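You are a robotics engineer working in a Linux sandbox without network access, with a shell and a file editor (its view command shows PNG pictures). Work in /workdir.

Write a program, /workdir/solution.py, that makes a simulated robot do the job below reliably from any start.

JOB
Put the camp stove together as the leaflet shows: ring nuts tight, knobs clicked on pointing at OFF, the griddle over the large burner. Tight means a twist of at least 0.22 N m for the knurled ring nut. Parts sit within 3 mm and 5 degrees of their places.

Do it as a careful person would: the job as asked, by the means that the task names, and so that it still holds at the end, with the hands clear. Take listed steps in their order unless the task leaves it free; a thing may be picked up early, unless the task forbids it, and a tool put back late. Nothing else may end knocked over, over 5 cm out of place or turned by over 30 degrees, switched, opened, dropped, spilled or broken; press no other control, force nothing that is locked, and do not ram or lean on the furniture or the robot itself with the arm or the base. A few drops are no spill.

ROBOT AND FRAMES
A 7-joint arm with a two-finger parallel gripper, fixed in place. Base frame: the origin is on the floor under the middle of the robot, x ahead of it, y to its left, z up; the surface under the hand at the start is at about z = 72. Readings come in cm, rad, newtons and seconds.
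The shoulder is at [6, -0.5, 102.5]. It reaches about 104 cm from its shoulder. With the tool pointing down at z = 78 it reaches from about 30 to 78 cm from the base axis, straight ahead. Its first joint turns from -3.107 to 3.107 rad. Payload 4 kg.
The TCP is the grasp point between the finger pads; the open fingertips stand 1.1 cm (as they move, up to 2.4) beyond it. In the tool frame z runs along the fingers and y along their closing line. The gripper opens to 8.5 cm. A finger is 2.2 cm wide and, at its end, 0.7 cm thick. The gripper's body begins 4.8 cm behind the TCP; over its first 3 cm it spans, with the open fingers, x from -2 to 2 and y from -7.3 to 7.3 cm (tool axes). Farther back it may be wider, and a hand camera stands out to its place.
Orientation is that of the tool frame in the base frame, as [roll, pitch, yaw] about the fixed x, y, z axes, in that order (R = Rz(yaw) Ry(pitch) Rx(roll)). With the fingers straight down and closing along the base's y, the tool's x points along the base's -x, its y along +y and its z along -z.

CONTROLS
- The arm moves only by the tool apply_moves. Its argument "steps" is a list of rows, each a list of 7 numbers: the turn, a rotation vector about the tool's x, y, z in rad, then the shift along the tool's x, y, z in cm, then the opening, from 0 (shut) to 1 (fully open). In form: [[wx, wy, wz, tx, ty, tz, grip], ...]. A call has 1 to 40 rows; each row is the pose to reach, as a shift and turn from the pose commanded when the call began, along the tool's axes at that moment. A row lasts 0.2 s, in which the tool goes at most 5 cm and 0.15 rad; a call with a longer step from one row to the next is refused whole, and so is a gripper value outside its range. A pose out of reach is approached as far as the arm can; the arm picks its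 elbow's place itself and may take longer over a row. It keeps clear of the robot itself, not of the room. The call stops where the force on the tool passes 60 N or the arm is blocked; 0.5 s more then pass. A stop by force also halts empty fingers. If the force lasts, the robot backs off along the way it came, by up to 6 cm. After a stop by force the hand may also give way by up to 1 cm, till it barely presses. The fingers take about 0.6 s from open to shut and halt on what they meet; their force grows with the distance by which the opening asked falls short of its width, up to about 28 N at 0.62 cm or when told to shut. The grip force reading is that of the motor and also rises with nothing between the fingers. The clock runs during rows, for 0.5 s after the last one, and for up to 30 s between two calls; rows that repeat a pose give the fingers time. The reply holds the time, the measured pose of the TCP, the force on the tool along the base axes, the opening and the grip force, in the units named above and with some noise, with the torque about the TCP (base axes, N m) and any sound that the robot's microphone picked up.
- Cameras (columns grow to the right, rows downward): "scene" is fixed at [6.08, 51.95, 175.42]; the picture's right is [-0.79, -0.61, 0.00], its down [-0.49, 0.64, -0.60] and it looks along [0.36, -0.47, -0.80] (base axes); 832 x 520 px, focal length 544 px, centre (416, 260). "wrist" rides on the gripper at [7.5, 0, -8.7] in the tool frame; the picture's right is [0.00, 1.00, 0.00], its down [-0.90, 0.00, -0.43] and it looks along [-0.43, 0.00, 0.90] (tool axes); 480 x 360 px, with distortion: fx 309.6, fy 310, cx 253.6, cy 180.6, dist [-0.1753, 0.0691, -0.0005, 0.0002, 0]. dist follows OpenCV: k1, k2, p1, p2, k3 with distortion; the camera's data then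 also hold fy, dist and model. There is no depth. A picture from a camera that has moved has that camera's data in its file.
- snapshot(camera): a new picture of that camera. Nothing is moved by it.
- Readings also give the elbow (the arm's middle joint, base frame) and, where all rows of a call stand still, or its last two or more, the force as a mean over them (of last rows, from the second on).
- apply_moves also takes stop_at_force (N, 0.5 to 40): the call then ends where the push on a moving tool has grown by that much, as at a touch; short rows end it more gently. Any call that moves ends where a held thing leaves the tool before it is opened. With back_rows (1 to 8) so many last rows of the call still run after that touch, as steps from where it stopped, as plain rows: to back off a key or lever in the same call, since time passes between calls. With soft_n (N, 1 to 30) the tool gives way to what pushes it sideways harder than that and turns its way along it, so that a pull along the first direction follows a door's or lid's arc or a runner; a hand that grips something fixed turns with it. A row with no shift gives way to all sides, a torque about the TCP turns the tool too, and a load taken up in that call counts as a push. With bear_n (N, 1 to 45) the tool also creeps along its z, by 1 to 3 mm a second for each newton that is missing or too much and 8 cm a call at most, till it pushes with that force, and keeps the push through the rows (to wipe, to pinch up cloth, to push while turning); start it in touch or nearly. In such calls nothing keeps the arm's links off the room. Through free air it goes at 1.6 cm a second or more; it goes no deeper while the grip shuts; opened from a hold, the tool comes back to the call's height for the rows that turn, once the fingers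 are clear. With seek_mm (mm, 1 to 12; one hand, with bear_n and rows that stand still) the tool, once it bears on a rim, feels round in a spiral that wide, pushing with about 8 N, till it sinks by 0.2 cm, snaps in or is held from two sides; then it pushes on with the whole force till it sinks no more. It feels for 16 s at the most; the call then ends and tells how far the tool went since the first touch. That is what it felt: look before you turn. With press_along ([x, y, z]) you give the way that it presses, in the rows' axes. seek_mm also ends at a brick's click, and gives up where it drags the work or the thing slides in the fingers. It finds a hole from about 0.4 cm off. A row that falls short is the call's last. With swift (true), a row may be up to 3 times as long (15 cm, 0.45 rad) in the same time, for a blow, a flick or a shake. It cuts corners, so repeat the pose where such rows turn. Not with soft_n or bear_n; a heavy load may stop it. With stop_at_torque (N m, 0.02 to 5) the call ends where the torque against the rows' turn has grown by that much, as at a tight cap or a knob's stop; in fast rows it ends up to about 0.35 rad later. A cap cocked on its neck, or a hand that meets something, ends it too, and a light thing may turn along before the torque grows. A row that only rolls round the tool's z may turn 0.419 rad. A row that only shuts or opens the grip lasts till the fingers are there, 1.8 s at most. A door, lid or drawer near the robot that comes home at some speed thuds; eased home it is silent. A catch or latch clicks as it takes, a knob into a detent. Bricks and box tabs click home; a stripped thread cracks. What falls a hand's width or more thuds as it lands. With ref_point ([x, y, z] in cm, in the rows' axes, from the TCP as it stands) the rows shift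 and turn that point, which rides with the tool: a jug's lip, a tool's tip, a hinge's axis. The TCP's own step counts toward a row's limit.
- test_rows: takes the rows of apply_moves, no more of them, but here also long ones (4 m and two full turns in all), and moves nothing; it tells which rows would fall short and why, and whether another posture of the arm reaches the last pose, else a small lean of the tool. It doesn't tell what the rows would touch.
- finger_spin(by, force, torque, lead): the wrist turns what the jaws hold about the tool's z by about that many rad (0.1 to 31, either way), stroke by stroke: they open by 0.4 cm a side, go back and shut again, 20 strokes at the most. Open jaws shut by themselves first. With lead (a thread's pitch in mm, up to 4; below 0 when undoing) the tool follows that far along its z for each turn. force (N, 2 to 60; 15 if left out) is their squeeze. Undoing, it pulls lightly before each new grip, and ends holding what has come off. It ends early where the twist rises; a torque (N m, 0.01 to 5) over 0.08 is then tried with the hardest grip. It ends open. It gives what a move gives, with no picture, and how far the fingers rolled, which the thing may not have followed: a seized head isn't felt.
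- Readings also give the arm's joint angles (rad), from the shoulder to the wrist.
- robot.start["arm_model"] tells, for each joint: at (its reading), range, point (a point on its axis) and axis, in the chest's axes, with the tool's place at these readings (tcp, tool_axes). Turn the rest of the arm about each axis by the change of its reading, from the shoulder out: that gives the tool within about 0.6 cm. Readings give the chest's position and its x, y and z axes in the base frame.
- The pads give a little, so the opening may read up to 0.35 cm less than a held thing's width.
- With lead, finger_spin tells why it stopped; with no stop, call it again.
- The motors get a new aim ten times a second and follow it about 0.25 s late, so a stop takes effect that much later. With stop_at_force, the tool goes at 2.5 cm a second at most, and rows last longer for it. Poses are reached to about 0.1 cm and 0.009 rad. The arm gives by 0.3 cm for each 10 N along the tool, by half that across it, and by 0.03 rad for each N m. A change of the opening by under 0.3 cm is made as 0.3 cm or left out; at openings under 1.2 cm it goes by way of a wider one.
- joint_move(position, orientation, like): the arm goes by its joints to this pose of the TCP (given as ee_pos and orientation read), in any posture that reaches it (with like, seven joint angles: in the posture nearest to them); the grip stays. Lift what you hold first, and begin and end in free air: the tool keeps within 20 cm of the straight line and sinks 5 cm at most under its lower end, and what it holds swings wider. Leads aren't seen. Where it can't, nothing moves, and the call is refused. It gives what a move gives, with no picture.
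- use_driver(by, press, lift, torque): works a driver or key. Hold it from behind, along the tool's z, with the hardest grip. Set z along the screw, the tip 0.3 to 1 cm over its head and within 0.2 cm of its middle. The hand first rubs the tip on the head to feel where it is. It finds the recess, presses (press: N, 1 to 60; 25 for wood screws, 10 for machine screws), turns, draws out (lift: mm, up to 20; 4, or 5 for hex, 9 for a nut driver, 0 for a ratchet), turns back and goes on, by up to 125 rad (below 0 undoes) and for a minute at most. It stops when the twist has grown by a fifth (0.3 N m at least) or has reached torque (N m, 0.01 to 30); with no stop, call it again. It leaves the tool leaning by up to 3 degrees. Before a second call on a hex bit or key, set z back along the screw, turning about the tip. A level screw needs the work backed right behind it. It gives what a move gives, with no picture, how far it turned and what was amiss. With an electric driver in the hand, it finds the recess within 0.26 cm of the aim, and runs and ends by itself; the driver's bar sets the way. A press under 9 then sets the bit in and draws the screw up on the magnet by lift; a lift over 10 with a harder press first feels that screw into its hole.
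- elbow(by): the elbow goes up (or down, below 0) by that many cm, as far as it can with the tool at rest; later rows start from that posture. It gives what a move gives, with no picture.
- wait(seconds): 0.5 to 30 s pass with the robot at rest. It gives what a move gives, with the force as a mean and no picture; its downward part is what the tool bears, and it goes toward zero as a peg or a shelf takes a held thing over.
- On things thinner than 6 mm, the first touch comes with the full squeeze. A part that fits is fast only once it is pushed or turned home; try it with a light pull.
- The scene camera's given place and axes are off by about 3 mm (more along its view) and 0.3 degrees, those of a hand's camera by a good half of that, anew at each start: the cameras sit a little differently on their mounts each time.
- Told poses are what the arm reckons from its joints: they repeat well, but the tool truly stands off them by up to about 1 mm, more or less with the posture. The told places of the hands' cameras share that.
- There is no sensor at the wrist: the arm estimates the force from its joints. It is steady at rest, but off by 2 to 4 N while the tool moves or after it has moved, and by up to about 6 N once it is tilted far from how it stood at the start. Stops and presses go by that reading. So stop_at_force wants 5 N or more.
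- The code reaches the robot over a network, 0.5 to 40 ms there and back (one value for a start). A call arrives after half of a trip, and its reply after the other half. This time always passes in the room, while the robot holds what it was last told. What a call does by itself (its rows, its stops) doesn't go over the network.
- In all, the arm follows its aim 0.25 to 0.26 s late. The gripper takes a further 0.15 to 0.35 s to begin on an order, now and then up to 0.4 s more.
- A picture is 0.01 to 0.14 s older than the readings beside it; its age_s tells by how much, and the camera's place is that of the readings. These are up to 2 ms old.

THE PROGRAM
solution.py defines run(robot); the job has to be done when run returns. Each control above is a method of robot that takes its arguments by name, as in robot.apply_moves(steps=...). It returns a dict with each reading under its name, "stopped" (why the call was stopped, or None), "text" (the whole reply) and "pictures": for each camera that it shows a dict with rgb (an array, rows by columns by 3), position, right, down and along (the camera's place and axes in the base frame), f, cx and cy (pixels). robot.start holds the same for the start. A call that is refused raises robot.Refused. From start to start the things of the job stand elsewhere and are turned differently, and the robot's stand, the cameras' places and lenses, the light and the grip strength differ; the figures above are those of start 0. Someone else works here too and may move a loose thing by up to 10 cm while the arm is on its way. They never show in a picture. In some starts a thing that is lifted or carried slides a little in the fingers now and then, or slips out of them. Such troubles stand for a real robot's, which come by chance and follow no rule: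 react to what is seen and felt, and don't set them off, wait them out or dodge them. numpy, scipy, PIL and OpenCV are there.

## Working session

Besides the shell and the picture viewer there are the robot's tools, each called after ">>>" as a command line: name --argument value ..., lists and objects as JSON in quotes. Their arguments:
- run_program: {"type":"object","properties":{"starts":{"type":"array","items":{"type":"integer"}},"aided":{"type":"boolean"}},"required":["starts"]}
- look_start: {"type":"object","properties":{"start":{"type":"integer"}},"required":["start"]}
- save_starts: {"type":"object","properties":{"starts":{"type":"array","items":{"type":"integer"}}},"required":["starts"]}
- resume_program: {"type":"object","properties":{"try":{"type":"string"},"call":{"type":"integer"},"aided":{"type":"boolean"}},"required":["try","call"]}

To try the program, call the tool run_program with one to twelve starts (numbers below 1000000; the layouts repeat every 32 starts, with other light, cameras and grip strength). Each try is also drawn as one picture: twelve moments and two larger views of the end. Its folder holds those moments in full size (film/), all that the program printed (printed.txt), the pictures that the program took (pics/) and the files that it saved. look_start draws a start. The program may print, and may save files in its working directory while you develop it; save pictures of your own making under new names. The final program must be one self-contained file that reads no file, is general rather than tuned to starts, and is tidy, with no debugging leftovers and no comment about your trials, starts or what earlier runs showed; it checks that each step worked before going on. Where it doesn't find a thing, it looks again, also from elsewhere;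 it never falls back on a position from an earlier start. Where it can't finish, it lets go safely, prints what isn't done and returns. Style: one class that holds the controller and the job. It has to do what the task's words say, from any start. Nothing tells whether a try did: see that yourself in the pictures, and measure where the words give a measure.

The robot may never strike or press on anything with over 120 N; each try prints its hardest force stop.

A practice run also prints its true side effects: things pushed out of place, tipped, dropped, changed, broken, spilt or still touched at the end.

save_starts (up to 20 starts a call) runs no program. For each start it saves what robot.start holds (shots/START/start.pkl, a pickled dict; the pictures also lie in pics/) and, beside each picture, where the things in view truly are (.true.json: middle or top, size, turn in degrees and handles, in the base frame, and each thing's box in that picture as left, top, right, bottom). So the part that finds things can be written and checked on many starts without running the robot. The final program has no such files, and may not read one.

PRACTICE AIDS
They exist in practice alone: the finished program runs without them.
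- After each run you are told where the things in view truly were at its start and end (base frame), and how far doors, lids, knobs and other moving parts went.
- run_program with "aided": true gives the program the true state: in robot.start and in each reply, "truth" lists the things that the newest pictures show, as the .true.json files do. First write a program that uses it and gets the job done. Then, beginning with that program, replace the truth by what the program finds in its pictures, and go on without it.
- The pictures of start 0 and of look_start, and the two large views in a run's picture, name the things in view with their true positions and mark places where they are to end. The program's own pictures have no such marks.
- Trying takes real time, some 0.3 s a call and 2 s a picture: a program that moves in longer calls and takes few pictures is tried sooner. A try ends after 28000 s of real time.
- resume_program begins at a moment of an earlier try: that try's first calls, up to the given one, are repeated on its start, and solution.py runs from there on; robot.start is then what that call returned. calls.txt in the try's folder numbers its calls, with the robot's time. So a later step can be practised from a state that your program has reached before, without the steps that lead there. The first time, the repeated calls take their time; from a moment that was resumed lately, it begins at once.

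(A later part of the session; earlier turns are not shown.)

```bash
cd /workdir; cat src/45_steps.py
```

```text
# ------------------------------------------------------------------ grasps and steps

ALL_YAWS = np.arange(24) * PI / 12
LOWEST_TIP = 0.17
BOWL_SLOPE = math.radians(21.5)
PITCHES = np.radians((0, -16, -8, 8, 15, 21, 26, 31, 36, 42))
# For the parts that are held across: the height to which the pads reach down, and the middle of the wall.
WALLS = {'nut': (0.33, 0.55), 'cup': (1.4, 1.9), 'ring': (0.65, 1.05), 'top': (0.55, 0.85), 'knob': (0.7, 1.1)}


def grasp_of(pinch, depth, width, opening, yaw, pitch=0.0, lean=0.0, slide=0.0):
    """A grasp whose pads meet at a point of the part, their tips reaching by depth beyond it."""
    pose = shift(*pinch) @ tool_pose(yaw, pitch, lean) @ shift(slide, 0.0, depth - fingertip(width))
    return SimpleNamespace(pose=pose, held=inverse(pose), width=width, opening=opening, cost=2.5 * abs(pitch))


def rim_grasps():
    """Pinches of a drip bowl's sloping wall; pads that lean more than the wall tip the bowl into line."""
    grasps = []
    for yaw, side, pitch, excess in itertools.product(np.arange(48) * PI / 24, (-1, 1),
                                                      np.radians((0, -6, 6, 12, 18, 24, 30)), (0.0, 0.11)):
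        pinch = carry(turn(z=yaw), np.array([1.1 * math.sin(pitch), side * 4.04, 1.02 + abs(math.sin(pitch))]))
        grasp = grasp_of(pinch, 0.5, 0.35, 1.3, yaw, pitch, -side * (BOWL_SLOPE + excess))
        grasp.held = grasp_of(pinch, 0.5, 0.35, 1.3, yaw, pitch, -side * BOWL_SLOPE).held
        grasp.cost += 4 * abs(pitch) + 15 * excess
        grasps.append(grasp)
    return grasps


def shield_grasps(kind):
    """Pinches of a shield's top edge; pads that lean tip the shield about its foot, into line."""
    opening, most = (3.0, 4) if kind is SHORT_SHIELD else (4.4, 8)
    grasps = []
    for yaw, lean in itertools.product((0, PI), np.radians(np.arange(-most, most + 1))):
        grasp = grasp_of((0.0, 0.0, 9.1), 0.9, 0.22, opening, yaw)
        grasp.pose = shift(z=1.0) @ turn(x=lean) @ shift(z=-1.0) @ grasp.pose
        grasp.cost = 30 * abs(lean)
        grasps.append(grasp)
    return grasps


def prong_grasps():
    """Pinches of a pan support's prong; pads that close on it askew turn the support into line."""
    grasps = []
    for yaw, skew, pitch in itertools.product(ALL_YAWS[::6], np.radians((0, -10, 10, -20, 20)),
                                              np.radians(np.arange(-8, 57, 4))):
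        inward = min(1.6, (1.55 - 1.1 * math.cos(pitch)) / max(math.sin(pitch), 0.1))
        ways = (-4.8, 4.8, inward, 0.0), (4.8, 4.8 + math.sin(pitch), 1.6, 0.5)
        for x, z, depth, cost in ways[:2 if pitch < 0.85 else 1]:
            pinch = carry(turn(z=yaw), np.array([x, 0.0, z]))
            grasp = grasp_of(pinch, depth, 0.45, 2.4, yaw + skew, pitch)
            grasp.held = grasp_of(pinch, depth, 0.45, 2.4, yaw, pitch).held
            grasp.cost += cost + 5 * abs(skew)
            grasps.append(grasp)
    return grasps


def ear_grasps():
    """Pinches of the griddle's ears."""
    return [grasp_of((x, 0.0, 1.25 + 1.1 * abs(math.sin(pitch))), 0.0, 0.4, 2.0, yaw, pitch)
            for x in (-5.18, 5.18) for yaw in (-PI / 2, PI / 2) for pitch in PITCHES]


def wall_grasps(kind, tilt):
    """Grasps across the round wall of a small part that stands, lies on its side or is upside down."""
    low, middle = WALLS[kind.family]
    width, opening = 2.92 if kind is KNOB else 2 * kind.radius, 2 * kind.radius + 1.4
    if 0.7 < tilt < PI - 0.7:
        return [grasp_of((0.0, 0.0, middle), 0.7, width, opening, yaw, pitch)
                for yaw in ALL_YAWS for pitch in np.radians(np.arange(-120, 121, 8))]
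    frame, pitches = np.eye(4), PITCHES
    if tilt > PI / 2:
        frame, pitches, low = shift(z=kind.height) @ turn(x=PI), np.radians(np.arange(-48, 81, 4)), 0.33
    grasps = []
    for yaw, pitch in itertools.product(ALL_YAWS, pitches):
        slide = max(1.1 - (low - LOWEST_TIP) / (abs(math.sin(pitch)) + 1e-6), 0.0)
        grasp = grasp_of((0.0, 0.0, low), 0.0, width, opening, yaw, pitch, slide=math.copysign(slide, pitch))
        grasp.pose = frame @ grasp.pose
        grasp.held, grasp.cost = inverse(grasp.pose), 2.5 * (PI - tilt_of(grasp.pose))
        grasps.append(grasp)
    return grasps


def grasps_for(part):
    """All the ways to hold a part, as tool poses in its frame."""
    if part.kind.family in WALLS:
        return wall_grasps(part.kind, tilt_of(part.pose))
    if part.kind.family == 'shield':
        return shield_grasps(part.kind)
    return {'bowl': rim_grasps, 'support': prong_grasps, 'griddle': ear_grasps}[part.kind.family]()


def step_of(kind, at, height, hover, guide=None, yaws=ALL_YAWS, force=6.0):
    """One part's place on the stove.

    It is lowered from hover cm above that place till it presses with the force; guide is the
    outline, about the deck under it, of what it goes onto.
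    """
    return SimpleNamespace(kind=kind, seat=shift(*at, height), hover=hover, yaws=yaws, force=force,
                           guide=None if guide is None else placed(shift(z=-height), guide))


def leaflet_steps():
    post, washer = circle(0.6, 2.9), circle(0.7, 0.3)
    burners = list(zip(POSTS, CUPS, RINGS, TOPS))
    return [
        *(step_of(BOWL, at, 0.0, 3.6, post) for at in POSTS),
        *(step_of(NUT, at, 0.3, 3.3, post) for at in POSTS),
        *(step_of(cup, at, 1.55, 2.2, post) for at, cup, _, _ in burners),
        *(step_of(ring, at, 3.45, 1.6, placed(shift(z=1.55), cup.rounds)) for at, cup, ring, _ in burners),
        *(step_of(top, at, 4.38, 1.6, placed(shift(z=3.45), ring.rounds)) for at, _, ring, top in burners),
        *(step_of(SUPPORT, at, 0.0, 3.0, BOWL.rounds, ALL_YAWS[3::6]) for at in POSTS),
        *(step_of(KNOB, at, 0.3, 2.0, washer, [PI / 2]) for at in SPINDLES),
        step_of(GRIDDLE, POSTS[0], 5.9, 1.8, None, [-PI / 2, PI / 2]),
        *(step_of(SHORT_SHIELD, (x, 1.9), 0.0, 2.7, None, [-PI / 2, PI / 2], 12.0) for x in (-14.0, 14.0)),
        step_of(LONG_SHIELD, (0.0, 8.7), 0.0, 2.7, None, [0.0, PI], 12.0)]
```

```bash
cd /workdir; sed -n 1,330p src/50_job.py
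```

```text
# ------------------------------------------------------------------ the job

STOVE_MARKS = np.vstack([STOVE_POSTS, STOVE_WASHERS, STOVE_ARROWS])
STOVE_OUTLINE = np.vstack([STOVE_BODY, STOVE_MARKS])
STOVE_SHELL = np.vstack([STOVE_BODY, STOVE_ARROWS])
MOUNT_SPREAD = (0.2, 0.2, 0.35, 0.006, 0.006, 0.006)
SEARCH_OFFSETS = (0.0, 0.0), (0.0, 0.0), (0.15, 0.0), (-0.15, 0.0), (0.0, 0.15), (0.0, -0.15)
ATTEMPTS = 8
MOST_SAG = 0.25
NUT_TORQUE, NUT_LEAD, NUT_TRAVEL = 0.33, 1.5, 0.9


def straightened(pose):
    """A leaning shield's pose, set upright about its middle."""
    return standing(*carry(pose, 5 * UP)[:2], pose[2, 3], yaw_of(pose))


class StoveAssembler:
    """Drives the arm, keeps track of what stands where, and works through the leaflet."""

    def __init__(self, robot):
        self.robot = robot
        self.mount = np.eye(4)
        self.stove = self.table = self.rack = self.leaflet = None
        self.sightings, self.shields, self.fitted = [], [], []
        self.held = self.lost = None
        self.failed = []
        self.read(robot.start)
        self.aim, self.opening = self.tool, FULL_OPENING

    # -------------------------------------------------------------- the arm

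    def read(self, reply):
        self.tool = shift(*reply['ee_pos'])
        self.tool[:3, :3] = Rotation.from_euler('xyz', reply['orientation']).as_matrix()
        self.width, self.joints = reply['width'], reply['joint angles']
        return reply

    def send(self, poses, **options):
        """Moves through the poses, one row each, and keeps track of the pose that is commanded."""
        for first in range(0, len(poses), 40):
            batch = np.array(poses[first:first + 40])
            moves = inverse(self.aim) @ batch
            rows = np.c_[Rotation.from_matrix(moves[:, :3, :3]).as_rotvec(), moves[:, :3, 3],
                         np.full(len(moves), min(self.opening / FULL_OPENING, 1.0))]
            reply = self.read(self.robot.apply_moves(steps=rows.tolist(), **options))
            miss = inverse(batch[-1]) @ self.tool
            miss = np.r_[miss[:3, 3], rotvec_of(miss)]
            on_track = not reply['stopped'] and np.all(np.abs(miss) < (0.25, 0.25, 0.25, 0.03, 0.03, 0.03))
            self.aim = batch[-1] @ nudge(0.15 * miss) if on_track else self.tool
            if reply['stopped']:
                if 'stop_at_force' not in options or 'as much as was asked' not in reply['stopped']:
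                    raise RuntimeError(f"a move was stopped: {reply['stopped']}")
                break
        return reply

    def move(self, goal, stride=3.0):
        """Goes straight to a pose; an arm that stays short of it gets its elbow raised."""
        for attempt in range(4):
            if attempt == 2:
                self.read(self.robot.elbow(by=20.0))
            self.send(paced(straight(self.aim, goal), stride))
            if alike(self.tool, goal, 0.25, 0.03):
                return
        raise RuntimeError('the arm fell short of a pose')

    def set_jaws(self, opening):
        self.opening = opening
        self.send([self.aim])

    def spheres(self):
        """The hand and what it holds."""
        hand = np.vstack([hand_spheres(self.width), hand_spheres(max(self.opening, 0.0))])
        return hand if self.held is None else np.vstack([hand, underside_spheres(self.held.kind, self.held.pose)])

    def travel(self, goal, floor=0.0):
        """Goes up, round the arm's axis at the lowest height that is clear, and down to a pose."""
        start, end = to_polar(self.aim), to_polar(goal)
        start[3] = self.joints[6] + wrap(start[3] - self.joints[6])
        spheres, solids = self.spheres(), self.solids()
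        wanted = min(1.5, clearance(goal, spheres, solids) - 0.1)
        routes = []
        for z in np.arange(max(min(start[2], end[2]), floor), max(116.0, start[2], end[2], floor) + 1, 1.5):
            over_start, over_end = start.copy(), end.copy()
            over_start[2], over_end[2] = max(z, start[2]), max(z, end[2])
            room = clearance(swing(over_start, over_end)(np.linspace(0, 1, 70)), spheres, solids).min()
            routes.append((room, [start, over_start, over_end, end]))
            if room >= wanted:
                break
        corners = max(routes, key=lambda route: route[0])[1]
        poses = [pose for a, b in zip(corners, corners[1:]) if np.abs(a - b).max() > 1e-3
                 for pose in paced(swing(a, b), 4.5 if self.held is None else 2.0)]
        if poses:
            self.send(poses)
        if not alike(self.tool, goal, 0.25, 0.03):
            self.move(goal)

    def press_down(self, goal, force, beyond=0.5):
        """Lowers the tool onto a pose till it presses with a force; returns how far above it that was."""
        height = self.aim[2, 3] - goal[2, 3]
        levels = np.r_[np.arange(height - 0.3, 1.0, -0.3), np.arange(min(height - 0.15, 0.9), -beyond, -0.15)]
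        reply = self.send(lifted(goal, levels), stop_at_force=force)
        return self.tool[2, 3] - goal[2, 3], reply

    # -------------------------------------------------------------- looking

    def look(self):
        """A picture from the hand's camera, with the fingers masked out."""
        view = make_view(self.robot.snapshot(camera='wrist')['pictures']['wrist'], self.mount)
        for hull in finger_hulls(self.width):
            blank_out(view, carry(self.tool, hull))
        return view

    def look_at(self, target, distance, slant, roll, floor=0.0):
        """A picture of a point, or as near to that view as the hand has room; roll 0 looks from beyond it."""
        azimuth = azimuth_of(target)
        options = np.array(list(itertools.product((0, 5, 10, 20), (0, 0.15, 0.3, 0.5, 0.75, -0.25), wrap(ALL_YAWS))))
        poses = np.array([standing(*target, azimuth) @ turn(y=-inward) @ camera_pose(distance + more, slant, roll, spin)
                          for more, inward, spin in options])
        costs = np.abs(options) @ (0.12, 5.0, 0.3) + (PI - tilt_of(poses)) ** 2
        spheres, solids = self.spheres(), self.solids()
        for index in np.argsort(costs):
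            if reach_margin(poses[index]) >= 0 and clearance(poses[index], spheres, solids) > 2:
                self.travel(poses[index], floor)
                return self.look()
        raise RuntimeError('there is no room to look from')

    def sweep(self, radius, roll, azimuths):
        """Pictures of the table from high up, round the arm."""
        if abs(azimuths[0] - azimuth_of(self.tool[:3, 3])) > abs(azimuths[-1] - azimuth_of(self.tool[:3, 3])):
            azimuths = azimuths[::-1]
        views = []
        for azimuth in azimuths:
            self.travel(shift(*around_arm(radius, azimuth, TABLE_Z)) @ camera_pose(50.0, 0.0, azimuth + roll), 110.0)
            views.append(self.look())
        return views

    def near_sweep(self):
        return self.sweep(52.0, PI / 2, np.radians(np.arange(-84, 85, 24)))

    def far_sweep(self, offset=0.0):
        azimuths = [a for a in np.radians(np.arange(-120, 121, 24)) + offset
                    if inside(self.table, around_arm(70.0, a, TABLE_Z)) > -4]
        return self.sweep(70.0, 0.0, azimuths)

    def unwind(self):
        """Rises, and takes up the arm's plain posture with the elbow on top."""
        self.move(within_reach(shift(z=114.0 - self.tool[2, 3]) @ self.tool))
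        azimuth = float(np.clip(azimuth_of(self.tool[:3, 3]), -1.4, 1.4))
        goal = shift(*around_arm(42.0, azimuth, 116.0)) @ tool_pose(azimuth, 0.4)
        try:
            self.read(self.robot.joint_move(
                position=goal[:3, 3].tolist(), like=[azimuth, 0.0, 0.0, 1.4, 0.0, 1.3, 0.0],
                orientation=Rotation.from_matrix(goal[:3, :3]).as_euler('xyz').tolist()))
            self.aim = self.tool
        except self.robot.Refused:
            self.travel(goal)

    def survey(self):
        """Finds the table, the stove, the rack, the leaflet and the loose parts."""
        self.unwind()
        views = self.near_sweep()
        mosaic = make_mosaic(views)
        guess = find_patch(mosaic, mosaic.green, (15, 10)) @ shift(z=DECK_Z - TABLE_Z)
        self.stove = lock_on(facing_views(views, guess), STOVE_OUTLINE, both_ways(guess), (2, 2), 0.12).pose
        self.table, _ = find_table(mosaic, self.stove)
        views += self.far_sweep()
        self.find_furniture(views)
        self.calibrate()
        for view in views:
            view.pose = view.told @ self.mount
            self.note_parts(view)

    def find_furniture(self, views):
        mosaic = make_mosaic(views)
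        self.table, green = find_table(mosaic, self.stove)
        depth = inside(self.table, mosaic.grid)
        free = box_distance(mosaic.grid, self.stove, (15, 10)) > 1.5
        guess = find_patch(mosaic, np.clip(green - mosaic.green, -0.05, 0.4) * (free & (depth > 1)), (14, 4))
        self.rack = lock_on(facing_views(views, guess), FULL_RACK, both_ways(guess), (3, 8), 0.2).pose
        self.shields = [SimpleNamespace(kind=kind, pose=self.rack @ slot) for kind, slot in RACK_SLOTS]
        free &= (depth > -12) & (np.linalg.norm((mosaic.grid - SHOULDER)[..., :2], axis=2) > 30)
        guess = find_patch(mosaic, np.clip(mosaic.green - green, 0, 0.15) * free, (21, 7))
        guess = max(both_ways(guess), key=lambda pose: pose[:2, 1] @ (pose[:2, 3] - SHOULDER[:2])) @ shift(y=-6)
        scene = make_view(self.robot.snapshot(camera='scene')['pictures']['scene'], np.eye(4))
        self.leaflet = lock_on([*facing_views(views, guess, 4), scene], LEAFLET, [guess], (6, 7), 0.25).pose

    def calibrate(self):
        """Measures the stove's pose and the camera's true mount together, in views from all round."""
        middle, (large, small) = self.stove[:3, 3], (carry(self.stove, np.array([*at, 2.9])) for at in POSTS)
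        views = [self.look_at(*aim, floor=92.0) for aim in (
            (middle, 32, 0.0, 0.0), (middle, 26, 0.3, -1.9), (large, 18, 0.45, -1.0), (middle, 23, 0.0, 0.5),
            (small, 18, 0.45, 1.2), (middle, 26, 0.3, 1.9))]
        self.stove = lock_on(views[:2], STOVE_OUTLINE, both_ways(self.stove), (1, 1), 0.04).pose
        for outline, reach in ((STOVE_OUTLINE, 6.0), (STOVE_MARKS, 4.0), (STOVE_MARKS, 2.0)):
            found = fit(views, outline, self.stove, (1, 1, 0.002, 0, 0, 0.1), reach, MOUNT_SPREAD)
            self.stove, self.mount = found.pose, self.mount @ found.mount
            for view in views:
                view.pose = view.told @ self.mount
        if found.match < 0.4:
            raise RuntimeError('the stove was not found')

    # -------------------------------------------------------------- what stands where

    def note_parts(self, view):
        """Adds the loose parts that a view shows to the sightings, and returns them."""
        view = SimpleNamespace(**{**vars(view), 'clear': view.clear.copy(), 'fields': {}})
        blank_out(view, carry(self.stove, corners(-15, 15, -10, 10, -5, 0)))
        blank_out(view, carry(self.leaflet @ LEAFLET_BOARD, corners(-21, 21, 0, 30, 0, 0)))
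        for shield in self.shields:
            blank_out(view, carry(shield.pose, corners(-shield.kind.radius, shield.kind.radius, 0, 0, 0, 10)))
        found = [part for part in spot_parts(view, ROUND_KINDS) if inside(self.table, part.pose[:3, 3]) > -2
                 and box_distance(part.pose[:3, 3], self.stove, (15, 10)) > 1
                 and box_distance(part.pose[:3, 3], self.rack, (14, 3.5)) > 1]
        for part in found:
            part.weight = part.match ** 2 * part.seen * 50 / np.linalg.norm((part.pose - view.pose)[:3, 3])
        self.sightings += found
        return found

    def forget(self, part):
        self.sightings = [other for other in self.sightings if not overlap(part, other)]

    def loose_parts(self):
        """One part for each place that has sightings: of the kind that they favour, the surest first."""
        parts, left = [], sorted(self.sightings, key=lambda part: -part.weight)
        while left:
            here = [part for part in left if overlap(part, left[0])]
            left = [part for part in left if not overlap(part, left[0])]
            votes = [sum(other.weight for other in here if other.kind is part.kind) for part in here]
            parts.append((max(votes), here[int(np.argmax(votes))]))
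        return [part for _, part in sorted(parts, key=lambda entry: -entry[0])]

    def solids(self, without=(), body=True):
        """Everything that the hand has to keep clear of, but for some parts and maybe the stove's body."""
        if self.leaflet is None:
            return []
        solids = [box(self.rack, 14.1, 3.6, 0.0, 2.8), *deck_solids(self.stove),
                  box(self.leaflet @ LEAFLET_BOARD @ shift(y=15.2), 21.3, 15.7, -1.0, 0.3),
                  *(tube(self.stove @ shift(*at), 1.0, 2.9) for at in POSTS)]
        if body:
            solids += [box(self.stove, 15.0, 10.0, -5.0, 0.0), box(self.stove @ shift(9.0, 10.6), 4.0, 0.6, -4.0, -1.0)]
        for part in self.loose_parts() + self.shields + self.fitted:
            if not any(part is other for other in without):
                solids += solids_of(part.kind, part.pose)
        return solids

    def floor_under(self, pose):
        """The height of the deck or the table, whichever lies under a pose."""
        return DECK_Z if box_distance(pose[:3, 3], self.stove, (15, 10)) < 0 and pose[2, 3] > DECK_Z - 1 else TABLE_Z

    # -------------------------------------------------------------- planning

    def placings(self, step, seat, held, opening):
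        """The tool poses that put a held part at its seat, with their costs."""
        below = [part for part in self.fitted if apart(part.pose, seat) < 1 and step.kind is not SUPPORT]
        poses = np.array([seat @ turn(z=yaw) @ inverse(held) for yaw in step.yaws])
        solids = [solid for solid in self.solids(below, body=False) if apart(solid.pose, seat) > 0.5]
        return poses, pose_costs(poses, opening, near(solids, seat), DECK_Z)

    def plan(self, part, step=None):
        """The grasp that suits both where the part stands and, with a step, where it goes."""
        grasps, floor = grasps_for(part), self.floor_under(part.pose)
        poses = part.pose @ np.array([grasp.pose for grasp in grasps])
        solids = near(self.solids([part], body=floor < DECK_Z), part.pose)
        costs = pose_costs(poses, grasps[0].opening, solids, floor)
        costs += [grasp.cost for grasp in grasps] + 0.1 * np.abs(roll_of(poses) - roll_of(self.tool))
        for failed in self.failed:
            costs += [3.0 * alike(pose, failed, 1.5, 0.35) for pose in poses]
        best, least = None, np.inf
        for index in np.argsort(costs):
            if costs[index] + 0.05 >= least:
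                break
            grasp, cost = grasps[index], costs[index]
            if step is not None:
                cost += self.placings(step, self.stove @ step.seat, grasp.held, grasp.opening)[1].min()
            if cost < least:
                best, least = grasp, cost
        if best is None:
            raise RuntimeError(f'there is no way to take the {part.kind.name}')
        return best

    # -------------------------------------------------------------- finding

    def find(self, kind):
        """A loose part of a kind; looks the table over again where none is known."""
        if kind.family == 'shield':
            return self.find_shield(kind)
        if self.lost is not None:
            stray, self.lost = self.find_stray(kind, self.lost), None
            if stray is not None:
                return stray
        for search in (self.far_sweep, self.near_sweep, lambda: self.far_sweep(0.2), None):
            parts = [part for part in self.loose_parts() if part.kind is kind]
            if parts:
                return min(parts[:2], key=lambda part: any(apart(part.pose, pose) < 8 for pose in self.failed))
            for view in search() if search else ():
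                self.note_parts(view)
        raise RuntimeError(f'no {kind.name} was found')

    def find_stray(self, kind, place):
        for slant, roll in ((0.0, 0.0), (0.45, -1.3), (0.45, 1.3), (0.3, PI)):
            self.note_parts(self.look_at(np.r_[place[:2], TABLE_Z + 2], 30.0, slant, roll))

    def find_shield(self, kind):
        """A shield that is still to be fitted; finds the rack anew if the shield is not where it was."""
        for _ in range(2):
            shield = next((part for part in self.shields if part.kind is kind), None)
            if shield is None:
                break
            if self.measure_shield(shield):
                return shield
            left = [placed(inverse(self.rack) @ part.pose, part.kind.outline) for part in self.shields]
            self.rack = self.find_again(self.rack, np.vstack([RACK_BLOCK, *left]), self.shields)
        raise RuntimeError(f'no {kind.name} was found')

    def measure_shield(self, shield):
        """Measures a standing shield in two views in which its ends show; tells whether it is there."""
        middle = carry(shield.pose, 6 * UP)
        facing = min((wrap(yaw_of(shield.pose) + side - azimuth_of(middle)) for side in (-PI / 2, PI / 2)), key=abs)
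        facing += PI if abs(facing) < 1.0 else 0.0
        shield.views = [self.look_at(middle, 20 + shield.kind.radius, 0.45, facing + side) for side in (-0.5, 0.5)]
        outline = shield.kind.outline
        pose = ranked(shield.views, outline, poses_around(shield.pose, (0, 2.0, 0.1), (1, 0.8, 0.1)))[0]
        found = fit(shield.views, outline, pose, (1, 0.3, 0.05, 0.02, 0, 0.01))
        if found.match > 0.35:
            shield.pose = straightened(found.pose)
        return found.match > 0.35

    def find_again(self, pose, outline, contents):
        """Looks for a big thing round its last pose; returns its pose, and moves its contents along."""
```

```bash
cd /workdir; sed -n 330,650p src/50_job.py
```

```text
        """Looks for a big thing round its last pose; returns its pose, and moves its contents along."""
        views = [self.look_at(pose[:3, 3], 45.0, 0.35, roll) for roll in (-1.9, PI, 1.9)]
        found = lock_on(views, outline, [pose], (11, 11), 0.25)
        if found.match < 0.3:
            return pose
        for part in contents:
            part.pose = found.pose @ inverse(pose) @ part.pose
        return found.pose

    def confirm(self, part, view, sightings=()):
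        """Takes a part's pose from a close view, or forgets the part if it is not there."""
        if part.kind.family == 'shield':
            found = fit([*part.views, view], part.kind.outline, part.pose, (0.1, 0.3, 0.02, 0.02, 0, 0.01), 4.0)
            if found.match < 0.3:
                raise RuntimeError(f'the {part.kind.name} is not where it was')
            part.pose = straightened(found.pose)
            return
        found = refine_part([view], part.kind, part.pose)
        rivals = [other for other in sightings if overlap(other, part) and other.kind is not part.kind
                  and other.match > found.match + 0.1]
        self.forget(part)
        if found.match < 0.35 or found.seen < 0.3 or rivals:
            self.sightings += [other for other in sightings if overlap(other, part)]
            raise RuntimeError(f'the {part.kind.name} is not where it was')
        if part.kind.symmetry:
            period = 2 * PI / part.kind.symmetry
            found.pose = found.pose @ turn(z=period * round((yaw_of(part.pose) - yaw_of(found.pose)) / period))
        part.pose, part.weight = found.pose, 10.0
        self.sightings.append(part)

    # -------------------------------------------------------------- holding

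    def pick(self, part, step=None):
        """Takes a part up, looking at it again as the hand comes near."""
        self.failed.append(part.pose)
        try:
            grasp = self.plan(part, step)
        except RuntimeError:
            self.confirm(part, self.look_at(part.pose[:3, 3], 25.0, 0.0, 0.0))
            grasp = self.plan(part, step)
        for _ in range(3):
            self.opening = grasp.opening
            self.travel(backed(part.pose @ grasp.pose, [9.0])[0])
            view = self.look()
            self.confirm(part, view, self.note_parts(view))
            grasp = self.plan(part, step)
            if alike(backed(part.pose @ grasp.pose, [9.0])[0], self.tool, 2.0, 0.3):
                break
        self.move(backed(part.pose @ grasp.pose, [2.4])[0])
        self.confirm(part, self.look())
        goal = self.failed[-1] = part.pose @ grasp.pose
        self.move(backed(goal, [2.1])[0])
        self.send(backed(goal, (1.7, 1.3, 0.9, 0.6, 0.35, 0.15, 0.0, 0.0)), stop_at_force=8.0)
        if not alike(self.tool, goal, 0.25, 0.04):
            raise RuntimeError(f'the fingers met something on their way to the {part.kind.name}')
        self.set_jaws(max(grasp.width - 0.8, 0.0))
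        if not max(0.5 * grasp.width, grasp.width - 0.4) < self.width < grasp.width + 0.35:
            raise RuntimeError(f'the fingers did not close on the {part.kind.name}')
        self.failed.pop()
        self.held = SimpleNamespace(kind=part.kind, pose=grasp.held, grasp=grasp, width=self.width, part=part)
        if part.kind.family == 'shield':
            self.shields = [other for other in self.shields if other is not part]
            self.send(backed(self.aim, np.arange(1, 9) * 0.4))
            return
        self.forget(part)
        view, outline = self.look(), part.kind.outline
        guesses = [part.pose, *(self.tool @ turn(z=a) @ grasp.held for a in np.linspace(-0.1, 0.1, 11))]
        found = fit([view], outline, ranked([view], outline, guesses)[0], (0.3, 0.3, 0.02, 0.01, 0.01, 0.1), 5.0)
        self.held.pose = inverse(self.tool) @ found.pose
        self.held.seen = self.fit_held(view, self.held.pose).pose
        self.move(lifted(self.aim, [2.0])[0], 1.0)

    def holding(self):
        return self.held is not None and self.width > max(0.5 * self.held.width, self.held.width - 0.4)

    def fit_held(self, view, pose, search=False):
        """Fits the held part, which can slide and turn between the pads; the pose is in the tool frame."""
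        pads = shift(z=fingertip(self.width) - 0.6)
        outline, guess = placed(inverse(pads) @ pose, self.held.kind.outline), self.tool @ pads
        if search:
            guess = ranked([view], outline, poses_around(guess, (0, 0.9, 0.1), (2, 0.9, 0.15), (4, 0.2, 0.05)))[0]
        found = fit([view], outline, guess, (0.2, 0.03, 0.2, 0.03, 0.05, 0.01))
        found.pose = inverse(self.tool) @ found.pose @ inverse(pads) @ pose
        return found

    def check_hold(self, view):
        """Makes sure that the part is still held, and measures it anew if it has slid."""
        held = self.held
        if not self.holding():
            raise RuntimeError(f'the {held.kind.name} has slipped out')
        if held.kind.family == 'shield':
            return
        found = max((self.fit_held(view, held.seen, search) for search in (False, True)), key=lambda f: f.match)
        before, now = (project(view, carry(self.tool @ pose, held.kind.outline[:, :3]))
                       for pose in (held.seen, found.pose))
        if found.match > 0.35 and np.linalg.norm(now - before, axis=1).mean() > 2.5:
            held.pose, held.seen = found.pose @ inverse(held.seen) @ held.pose, found.pose
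        if held.kind is KNOB:
            found = fit([view], KNOB.marks, self.tool @ held.pose, (0.3, 0.3, 0, 0, 0, 0.2))
            if found.match > 0.6:
                held.pose = held.pose @ turn(z=yaw_of(inverse(self.tool @ held.pose) @ found.pose))

    def let_go(self):
        """Opens the fingers round the held part, and returns the pose in which it is left."""
        pose, opening, self.held = self.tool @ self.held.pose, self.held.grasp.opening, None
        self.set_jaws(opening)
        return pose

    def set_down(self):
        """Puts the held part on a free patch of the table, as nearly upright as the hand can get it."""
        held = self.held
        if held.kind.family == 'shield':
            goal = held.part.pose @ held.grasp.pose
            self.shields.insert(0, held.part)
        else:
            goal = self.plan_rest()
        self.travel(lifted(goal, [3.5])[0])
        self.press_down(goal, 6.0, 0.2)
        self.lost = self.let_go()[:3, 3]
        self.move(backed(self.aim, [6.0])[0], 2.0)

    def plan_rest(self):
        """The tool pose for set_down."""
        held, solids = self.held, self.solids()
        upright = inverse(held.pose)
        axis = np.cross(upright[:3, 2], -UP)
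        axis /= np.linalg.norm(axis) + 1e-9
        tilts, yaws = (grid.ravel() for grid in np.meshgrid(np.radians(np.arange(0, 81, 5)), ALL_YAWS))
        poses = np.array([turn(z=yaw) @ turn(*axis * tilt) @ upright for tilt, yaw in zip(tilts, yaws)])
        touch = lowest(poses, underside_spheres(held.kind, held.pose))
        drops = np.maximum(touch + 0.15 - lowest(poses, hand_spheres(held.grasp.opening)), 0)
        poses[:, 2, 3] += drops - touch
        spots = [shift(*around_arm(radius, azimuth, TABLE_Z))
                 for radius in np.arange(36, 73, 4) for azimuth in np.arange(-1.6, 1.6, 0.08)]
        probe = np.array([[0.0, 0.0, 1.0, held.kind.radius + 3.0 * (tilt_of(upright) < 2.3)]])
        spots = [spot for spot in spots if inside(self.table, spot[:3, 3]) > 10 and clearance(spot, probe, solids) > 3]
        best, least = None, np.inf
        for rank, spot in enumerate(sorted(spots, key=lambda spot: apart(spot, self.tool))[::2]):
            costs = pose_costs(spot @ poses, held.grasp.opening, near(solids, spot), TABLE_Z)
            costs += 6 * tilts + drops + 0.03 * apart(spot, self.tool)
            if costs.min() < least:
                best, least = spot @ poses[costs.argmin()], costs.min()
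            if least < 1.5 + rank / 2:
                break
        if best is None:
            raise RuntimeError(f'there is no room to put the {held.kind.name} down')
        return best

    # -------------------------------------------------------------- fitting

    def follow_stove(self, step, view):
        """The seat of a step as a view shows it."""
        kind = self.held.kind
        view = SimpleNamespace(**{**vars(view), 'clear': view.clear.copy(), 'fields': {}})
        if kind is not SUPPORT and kind.family != 'shield':
            shape = np.vstack([circle(kind.radius, z)[:, :3] for z in (0, kind.height)])
            blank_out(view, carry(self.tool @ self.held.pose, shape))
        if fit([view], STOVE_SHELL, self.stove, (0.1, 0.1, 0.02, 0, 0, 0.005)).match < 0.22:
            self.stove = self.find_again(self.stove, STOVE_SHELL, self.fitted)
            raise RuntimeError('the stove is not where it was')
        seat = self.stove @ step.seat
        if step.guide is not None:
            found = fit([view], step.guide, seat, (0.1, 0.1, 0, 0, 0, 0), 4.0)
            if found.match > 0.5 and found.seen > 0.5:
                return found.pose
        return seat

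    def put_on(self, step):
        """Carries the held part over its place and lowers it home."""
        kind, grasp = step.kind, self.held.grasp
        seat = self.stove @ step.seat
        poses, costs = self.placings(step, seat, self.held.pose, grasp.opening)
        spin = turn(z=step.yaws[np.argmin(costs + 0.05 * np.abs(roll_of(poses) - roll_of(self.tool)))])
        goal = seat @ spin @ inverse(self.held.pose)
        aside = goal[:3, 0] * (1, 1, 0) * (0.0 if step.guide is None or kind is SUPPORT else -0.9 * kind.radius)
        self.travel(lifted(shift(*aside) @ goal, [8.0])[0])
        view = self.look()
        self.check_hold(view)
        seat = self.follow_stove(step, view) @ spin
        self.lower(step, seat)
        if kind is KNOB:
            self.snap_on(seat)
        self.lost = self.let_go()[:3, 3]
        if kind is NUT:
            self.tighten(seat)
        self.move(backed(self.aim, [6.0])[0], 2.0)
        self.check_seat(step, seat)
        self.lost = None

    def lower(self, step, seat):
        """Lowers the held part till it rests on its seat; where it catches, tries again close by."""
        rest = NUT_TRAVEL if step.kind is NUT else 0.0
        for offset in SEARCH_OFFSETS:
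            for _ in range(3):
                hover = lifted(shift(*offset) @ seat @ inverse(self.held.pose), [step.hover])[0]
                self.move(hover)
                self.check_hold(self.look())
                goal = shift(*offset) @ seat @ inverse(self.held.pose)
                if alike(lifted(goal, [step.hover])[0], hover, 0.1, 0.03):
                    break
            if tilt_of(inverse(self.held.grasp.held) @ self.held.pose) > MOST_SAG:
                break
            self.move(lifted(goal, [step.hover])[0])
            if self.press_down(goal, step.force)[0] < rest + 0.3:
                return
            self.move(lifted(self.aim, [0.5])[0], 1.0)
        raise RuntimeError(f'the {step.kind.name} does not go home')

    def point_knob(self, seat):
        """Turns the held knob about its axis till it points as it should."""
        self.check_hold(self.look())
        pose = self.aim @ self.held.pose
        error = wrap(yaw_of(seat) - yaw_of(pose))
        if abs(error) > 0.02:
            self.move(pose @ turn(z=error) @ inverse(self.held.pose))

    def snap_on(self, seat):
        """Presses the knob till it clicks, or holds against a light pull."""
        self.point_knob(seat)
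        goal = shift(z=(seat - self.aim @ self.held.pose)[2, 3]) @ self.aim
        for force in (28.0, 36.0):
            if 'snap' in str(self.press_down(goal, force, force / 20)[1].get('heard')):
                return
            self.move(goal, 1.0)
            if self.send(lifted(goal, np.arange(1, 7) * 0.1), stop_at_force=6.0)['stopped']:
                return
        raise RuntimeError('the knob does not click')

    def tighten(self, seat):
        """Runs the nut down its post till it is tight; one that jams on the way is undone."""
        opening, turned = self.opening, 0.0
        roll = float(np.clip(roll_of(self.tool), -2, 2))
        goal = seat @ shift(z=NUT_TRAVEL + WALLS['nut'][0] + fingertip(2 * NUT.radius))
        goal[:3, :3] = tool_pose(azimuth_of(goal[:3, 3]) + roll)[:3, :3]
        self.move(goal, 1.0)
        for _ in range(5):
            reply = self.read(self.robot.finger_spin(by=16.0, force=20.0, torque=NUT_TORQUE, lead=NUT_LEAD))
            turned += reply['fingers rolled']
            if reply['stopped']:
                break
        tight, early = 'torque asked' in (reply['stopped'] or ''), turned < 22.0
        if tight and early:
            self.read(self.robot.finger_spin(by=-turned - 3.0, force=30.0, lead=-NUT_LEAD))
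        self.aim, self.opening = self.tool, opening
        if early or not tight:
            self.set_jaws(opening)
            raise RuntimeError('the ring nut does not come tight')

    def check_seat(self, step, seat):
        """Looks whether the part that was let go sits in its place."""
        part = SimpleNamespace(kind=step.kind, pose=seat)
        if step.kind.family == 'shield':
            self.shields.insert(0, part)
            if not self.measure_shield(part) or abs((inverse(seat) @ part.pose)[0, 3]) > 0.22:
                raise RuntimeError(f'the {step.kind.name} is not in its place')
            self.shields.pop(0)
        else:
            views = [self.look()]
            for roll in (-1.3, 1.3, None):
                found = fit(views, step.kind.outline, seat, (0.15, 0.15, 0.1, 0.02, 0.02, 0.1), 5.0)
                if found.match > 0.35 and alike(found.pose, seat, 0.27, 0.08):
                    break
                if roll is None:
                    raise RuntimeError(f'the {step.kind.name} is not in its place')
                views.append(self.look_at(seat[:3, 3], 20.0, 0.4, roll))
        self.fitted.append(SimpleNamespace(kind=step.kind, pose=seat))

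    # -------------------------------------------------------------- the whole job

    def recover(self):
        """Gets the hand empty and clear after a mishap."""
        if self.holding():
            self.move(lifted(self.aim, [3.0])[0], 1.0)
            self.set_down()
            return
        if self.held is not None:
            self.lost, self.held = (self.tool @ self.held.pose)[:3, 3], None
        elif self.opening < self.width:
            self.set_jaws(self.width + 1.4)
        self.move(backed(self.aim, [4.0])[0], 2.0)

    def fit_part(self, step):
        """Tries a step till its part is in place; a part that has fallen over is stood up first."""
        self.failed, trouble = [], None
        for _ in range(ATTEMPTS):
            try:
                if trouble is not None:
                    self.recover()
                    trouble = None
                part = self.find(step.kind)
                if tilt_of(part.pose) > 0.1:
                    self.pick(part)
                    self.set_down()
                    continue
                self.pick(part, step)
                self.put_on(step)
                return
            except (RuntimeError, self.robot.Refused) as error:
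                trouble = error
        raise RuntimeError(trouble or f'the {step.kind.name} does not stay upright')

    def run(self):
        steps = leaflet_steps()
        try:
            self.survey()
            while steps:
                self.fit_part(steps[0])
                steps.pop(0)
        except (RuntimeError, self.robot.Refused) as trouble:
            print(f'Stopped, because {trouble}. Not fitted:', ', '.join(step.kind.name for step in steps))
            with contextlib.suppress(RuntimeError, self.robot.Refused):
                self.recover()
        with contextlib.suppress(RuntimeError, self.robot.Refused):
            self.move(lifted(self.aim, [max(0.0, 108.0 - self.aim[2, 3])])[0])


def run(robot):
    StoveAssembler(robot).run()
```

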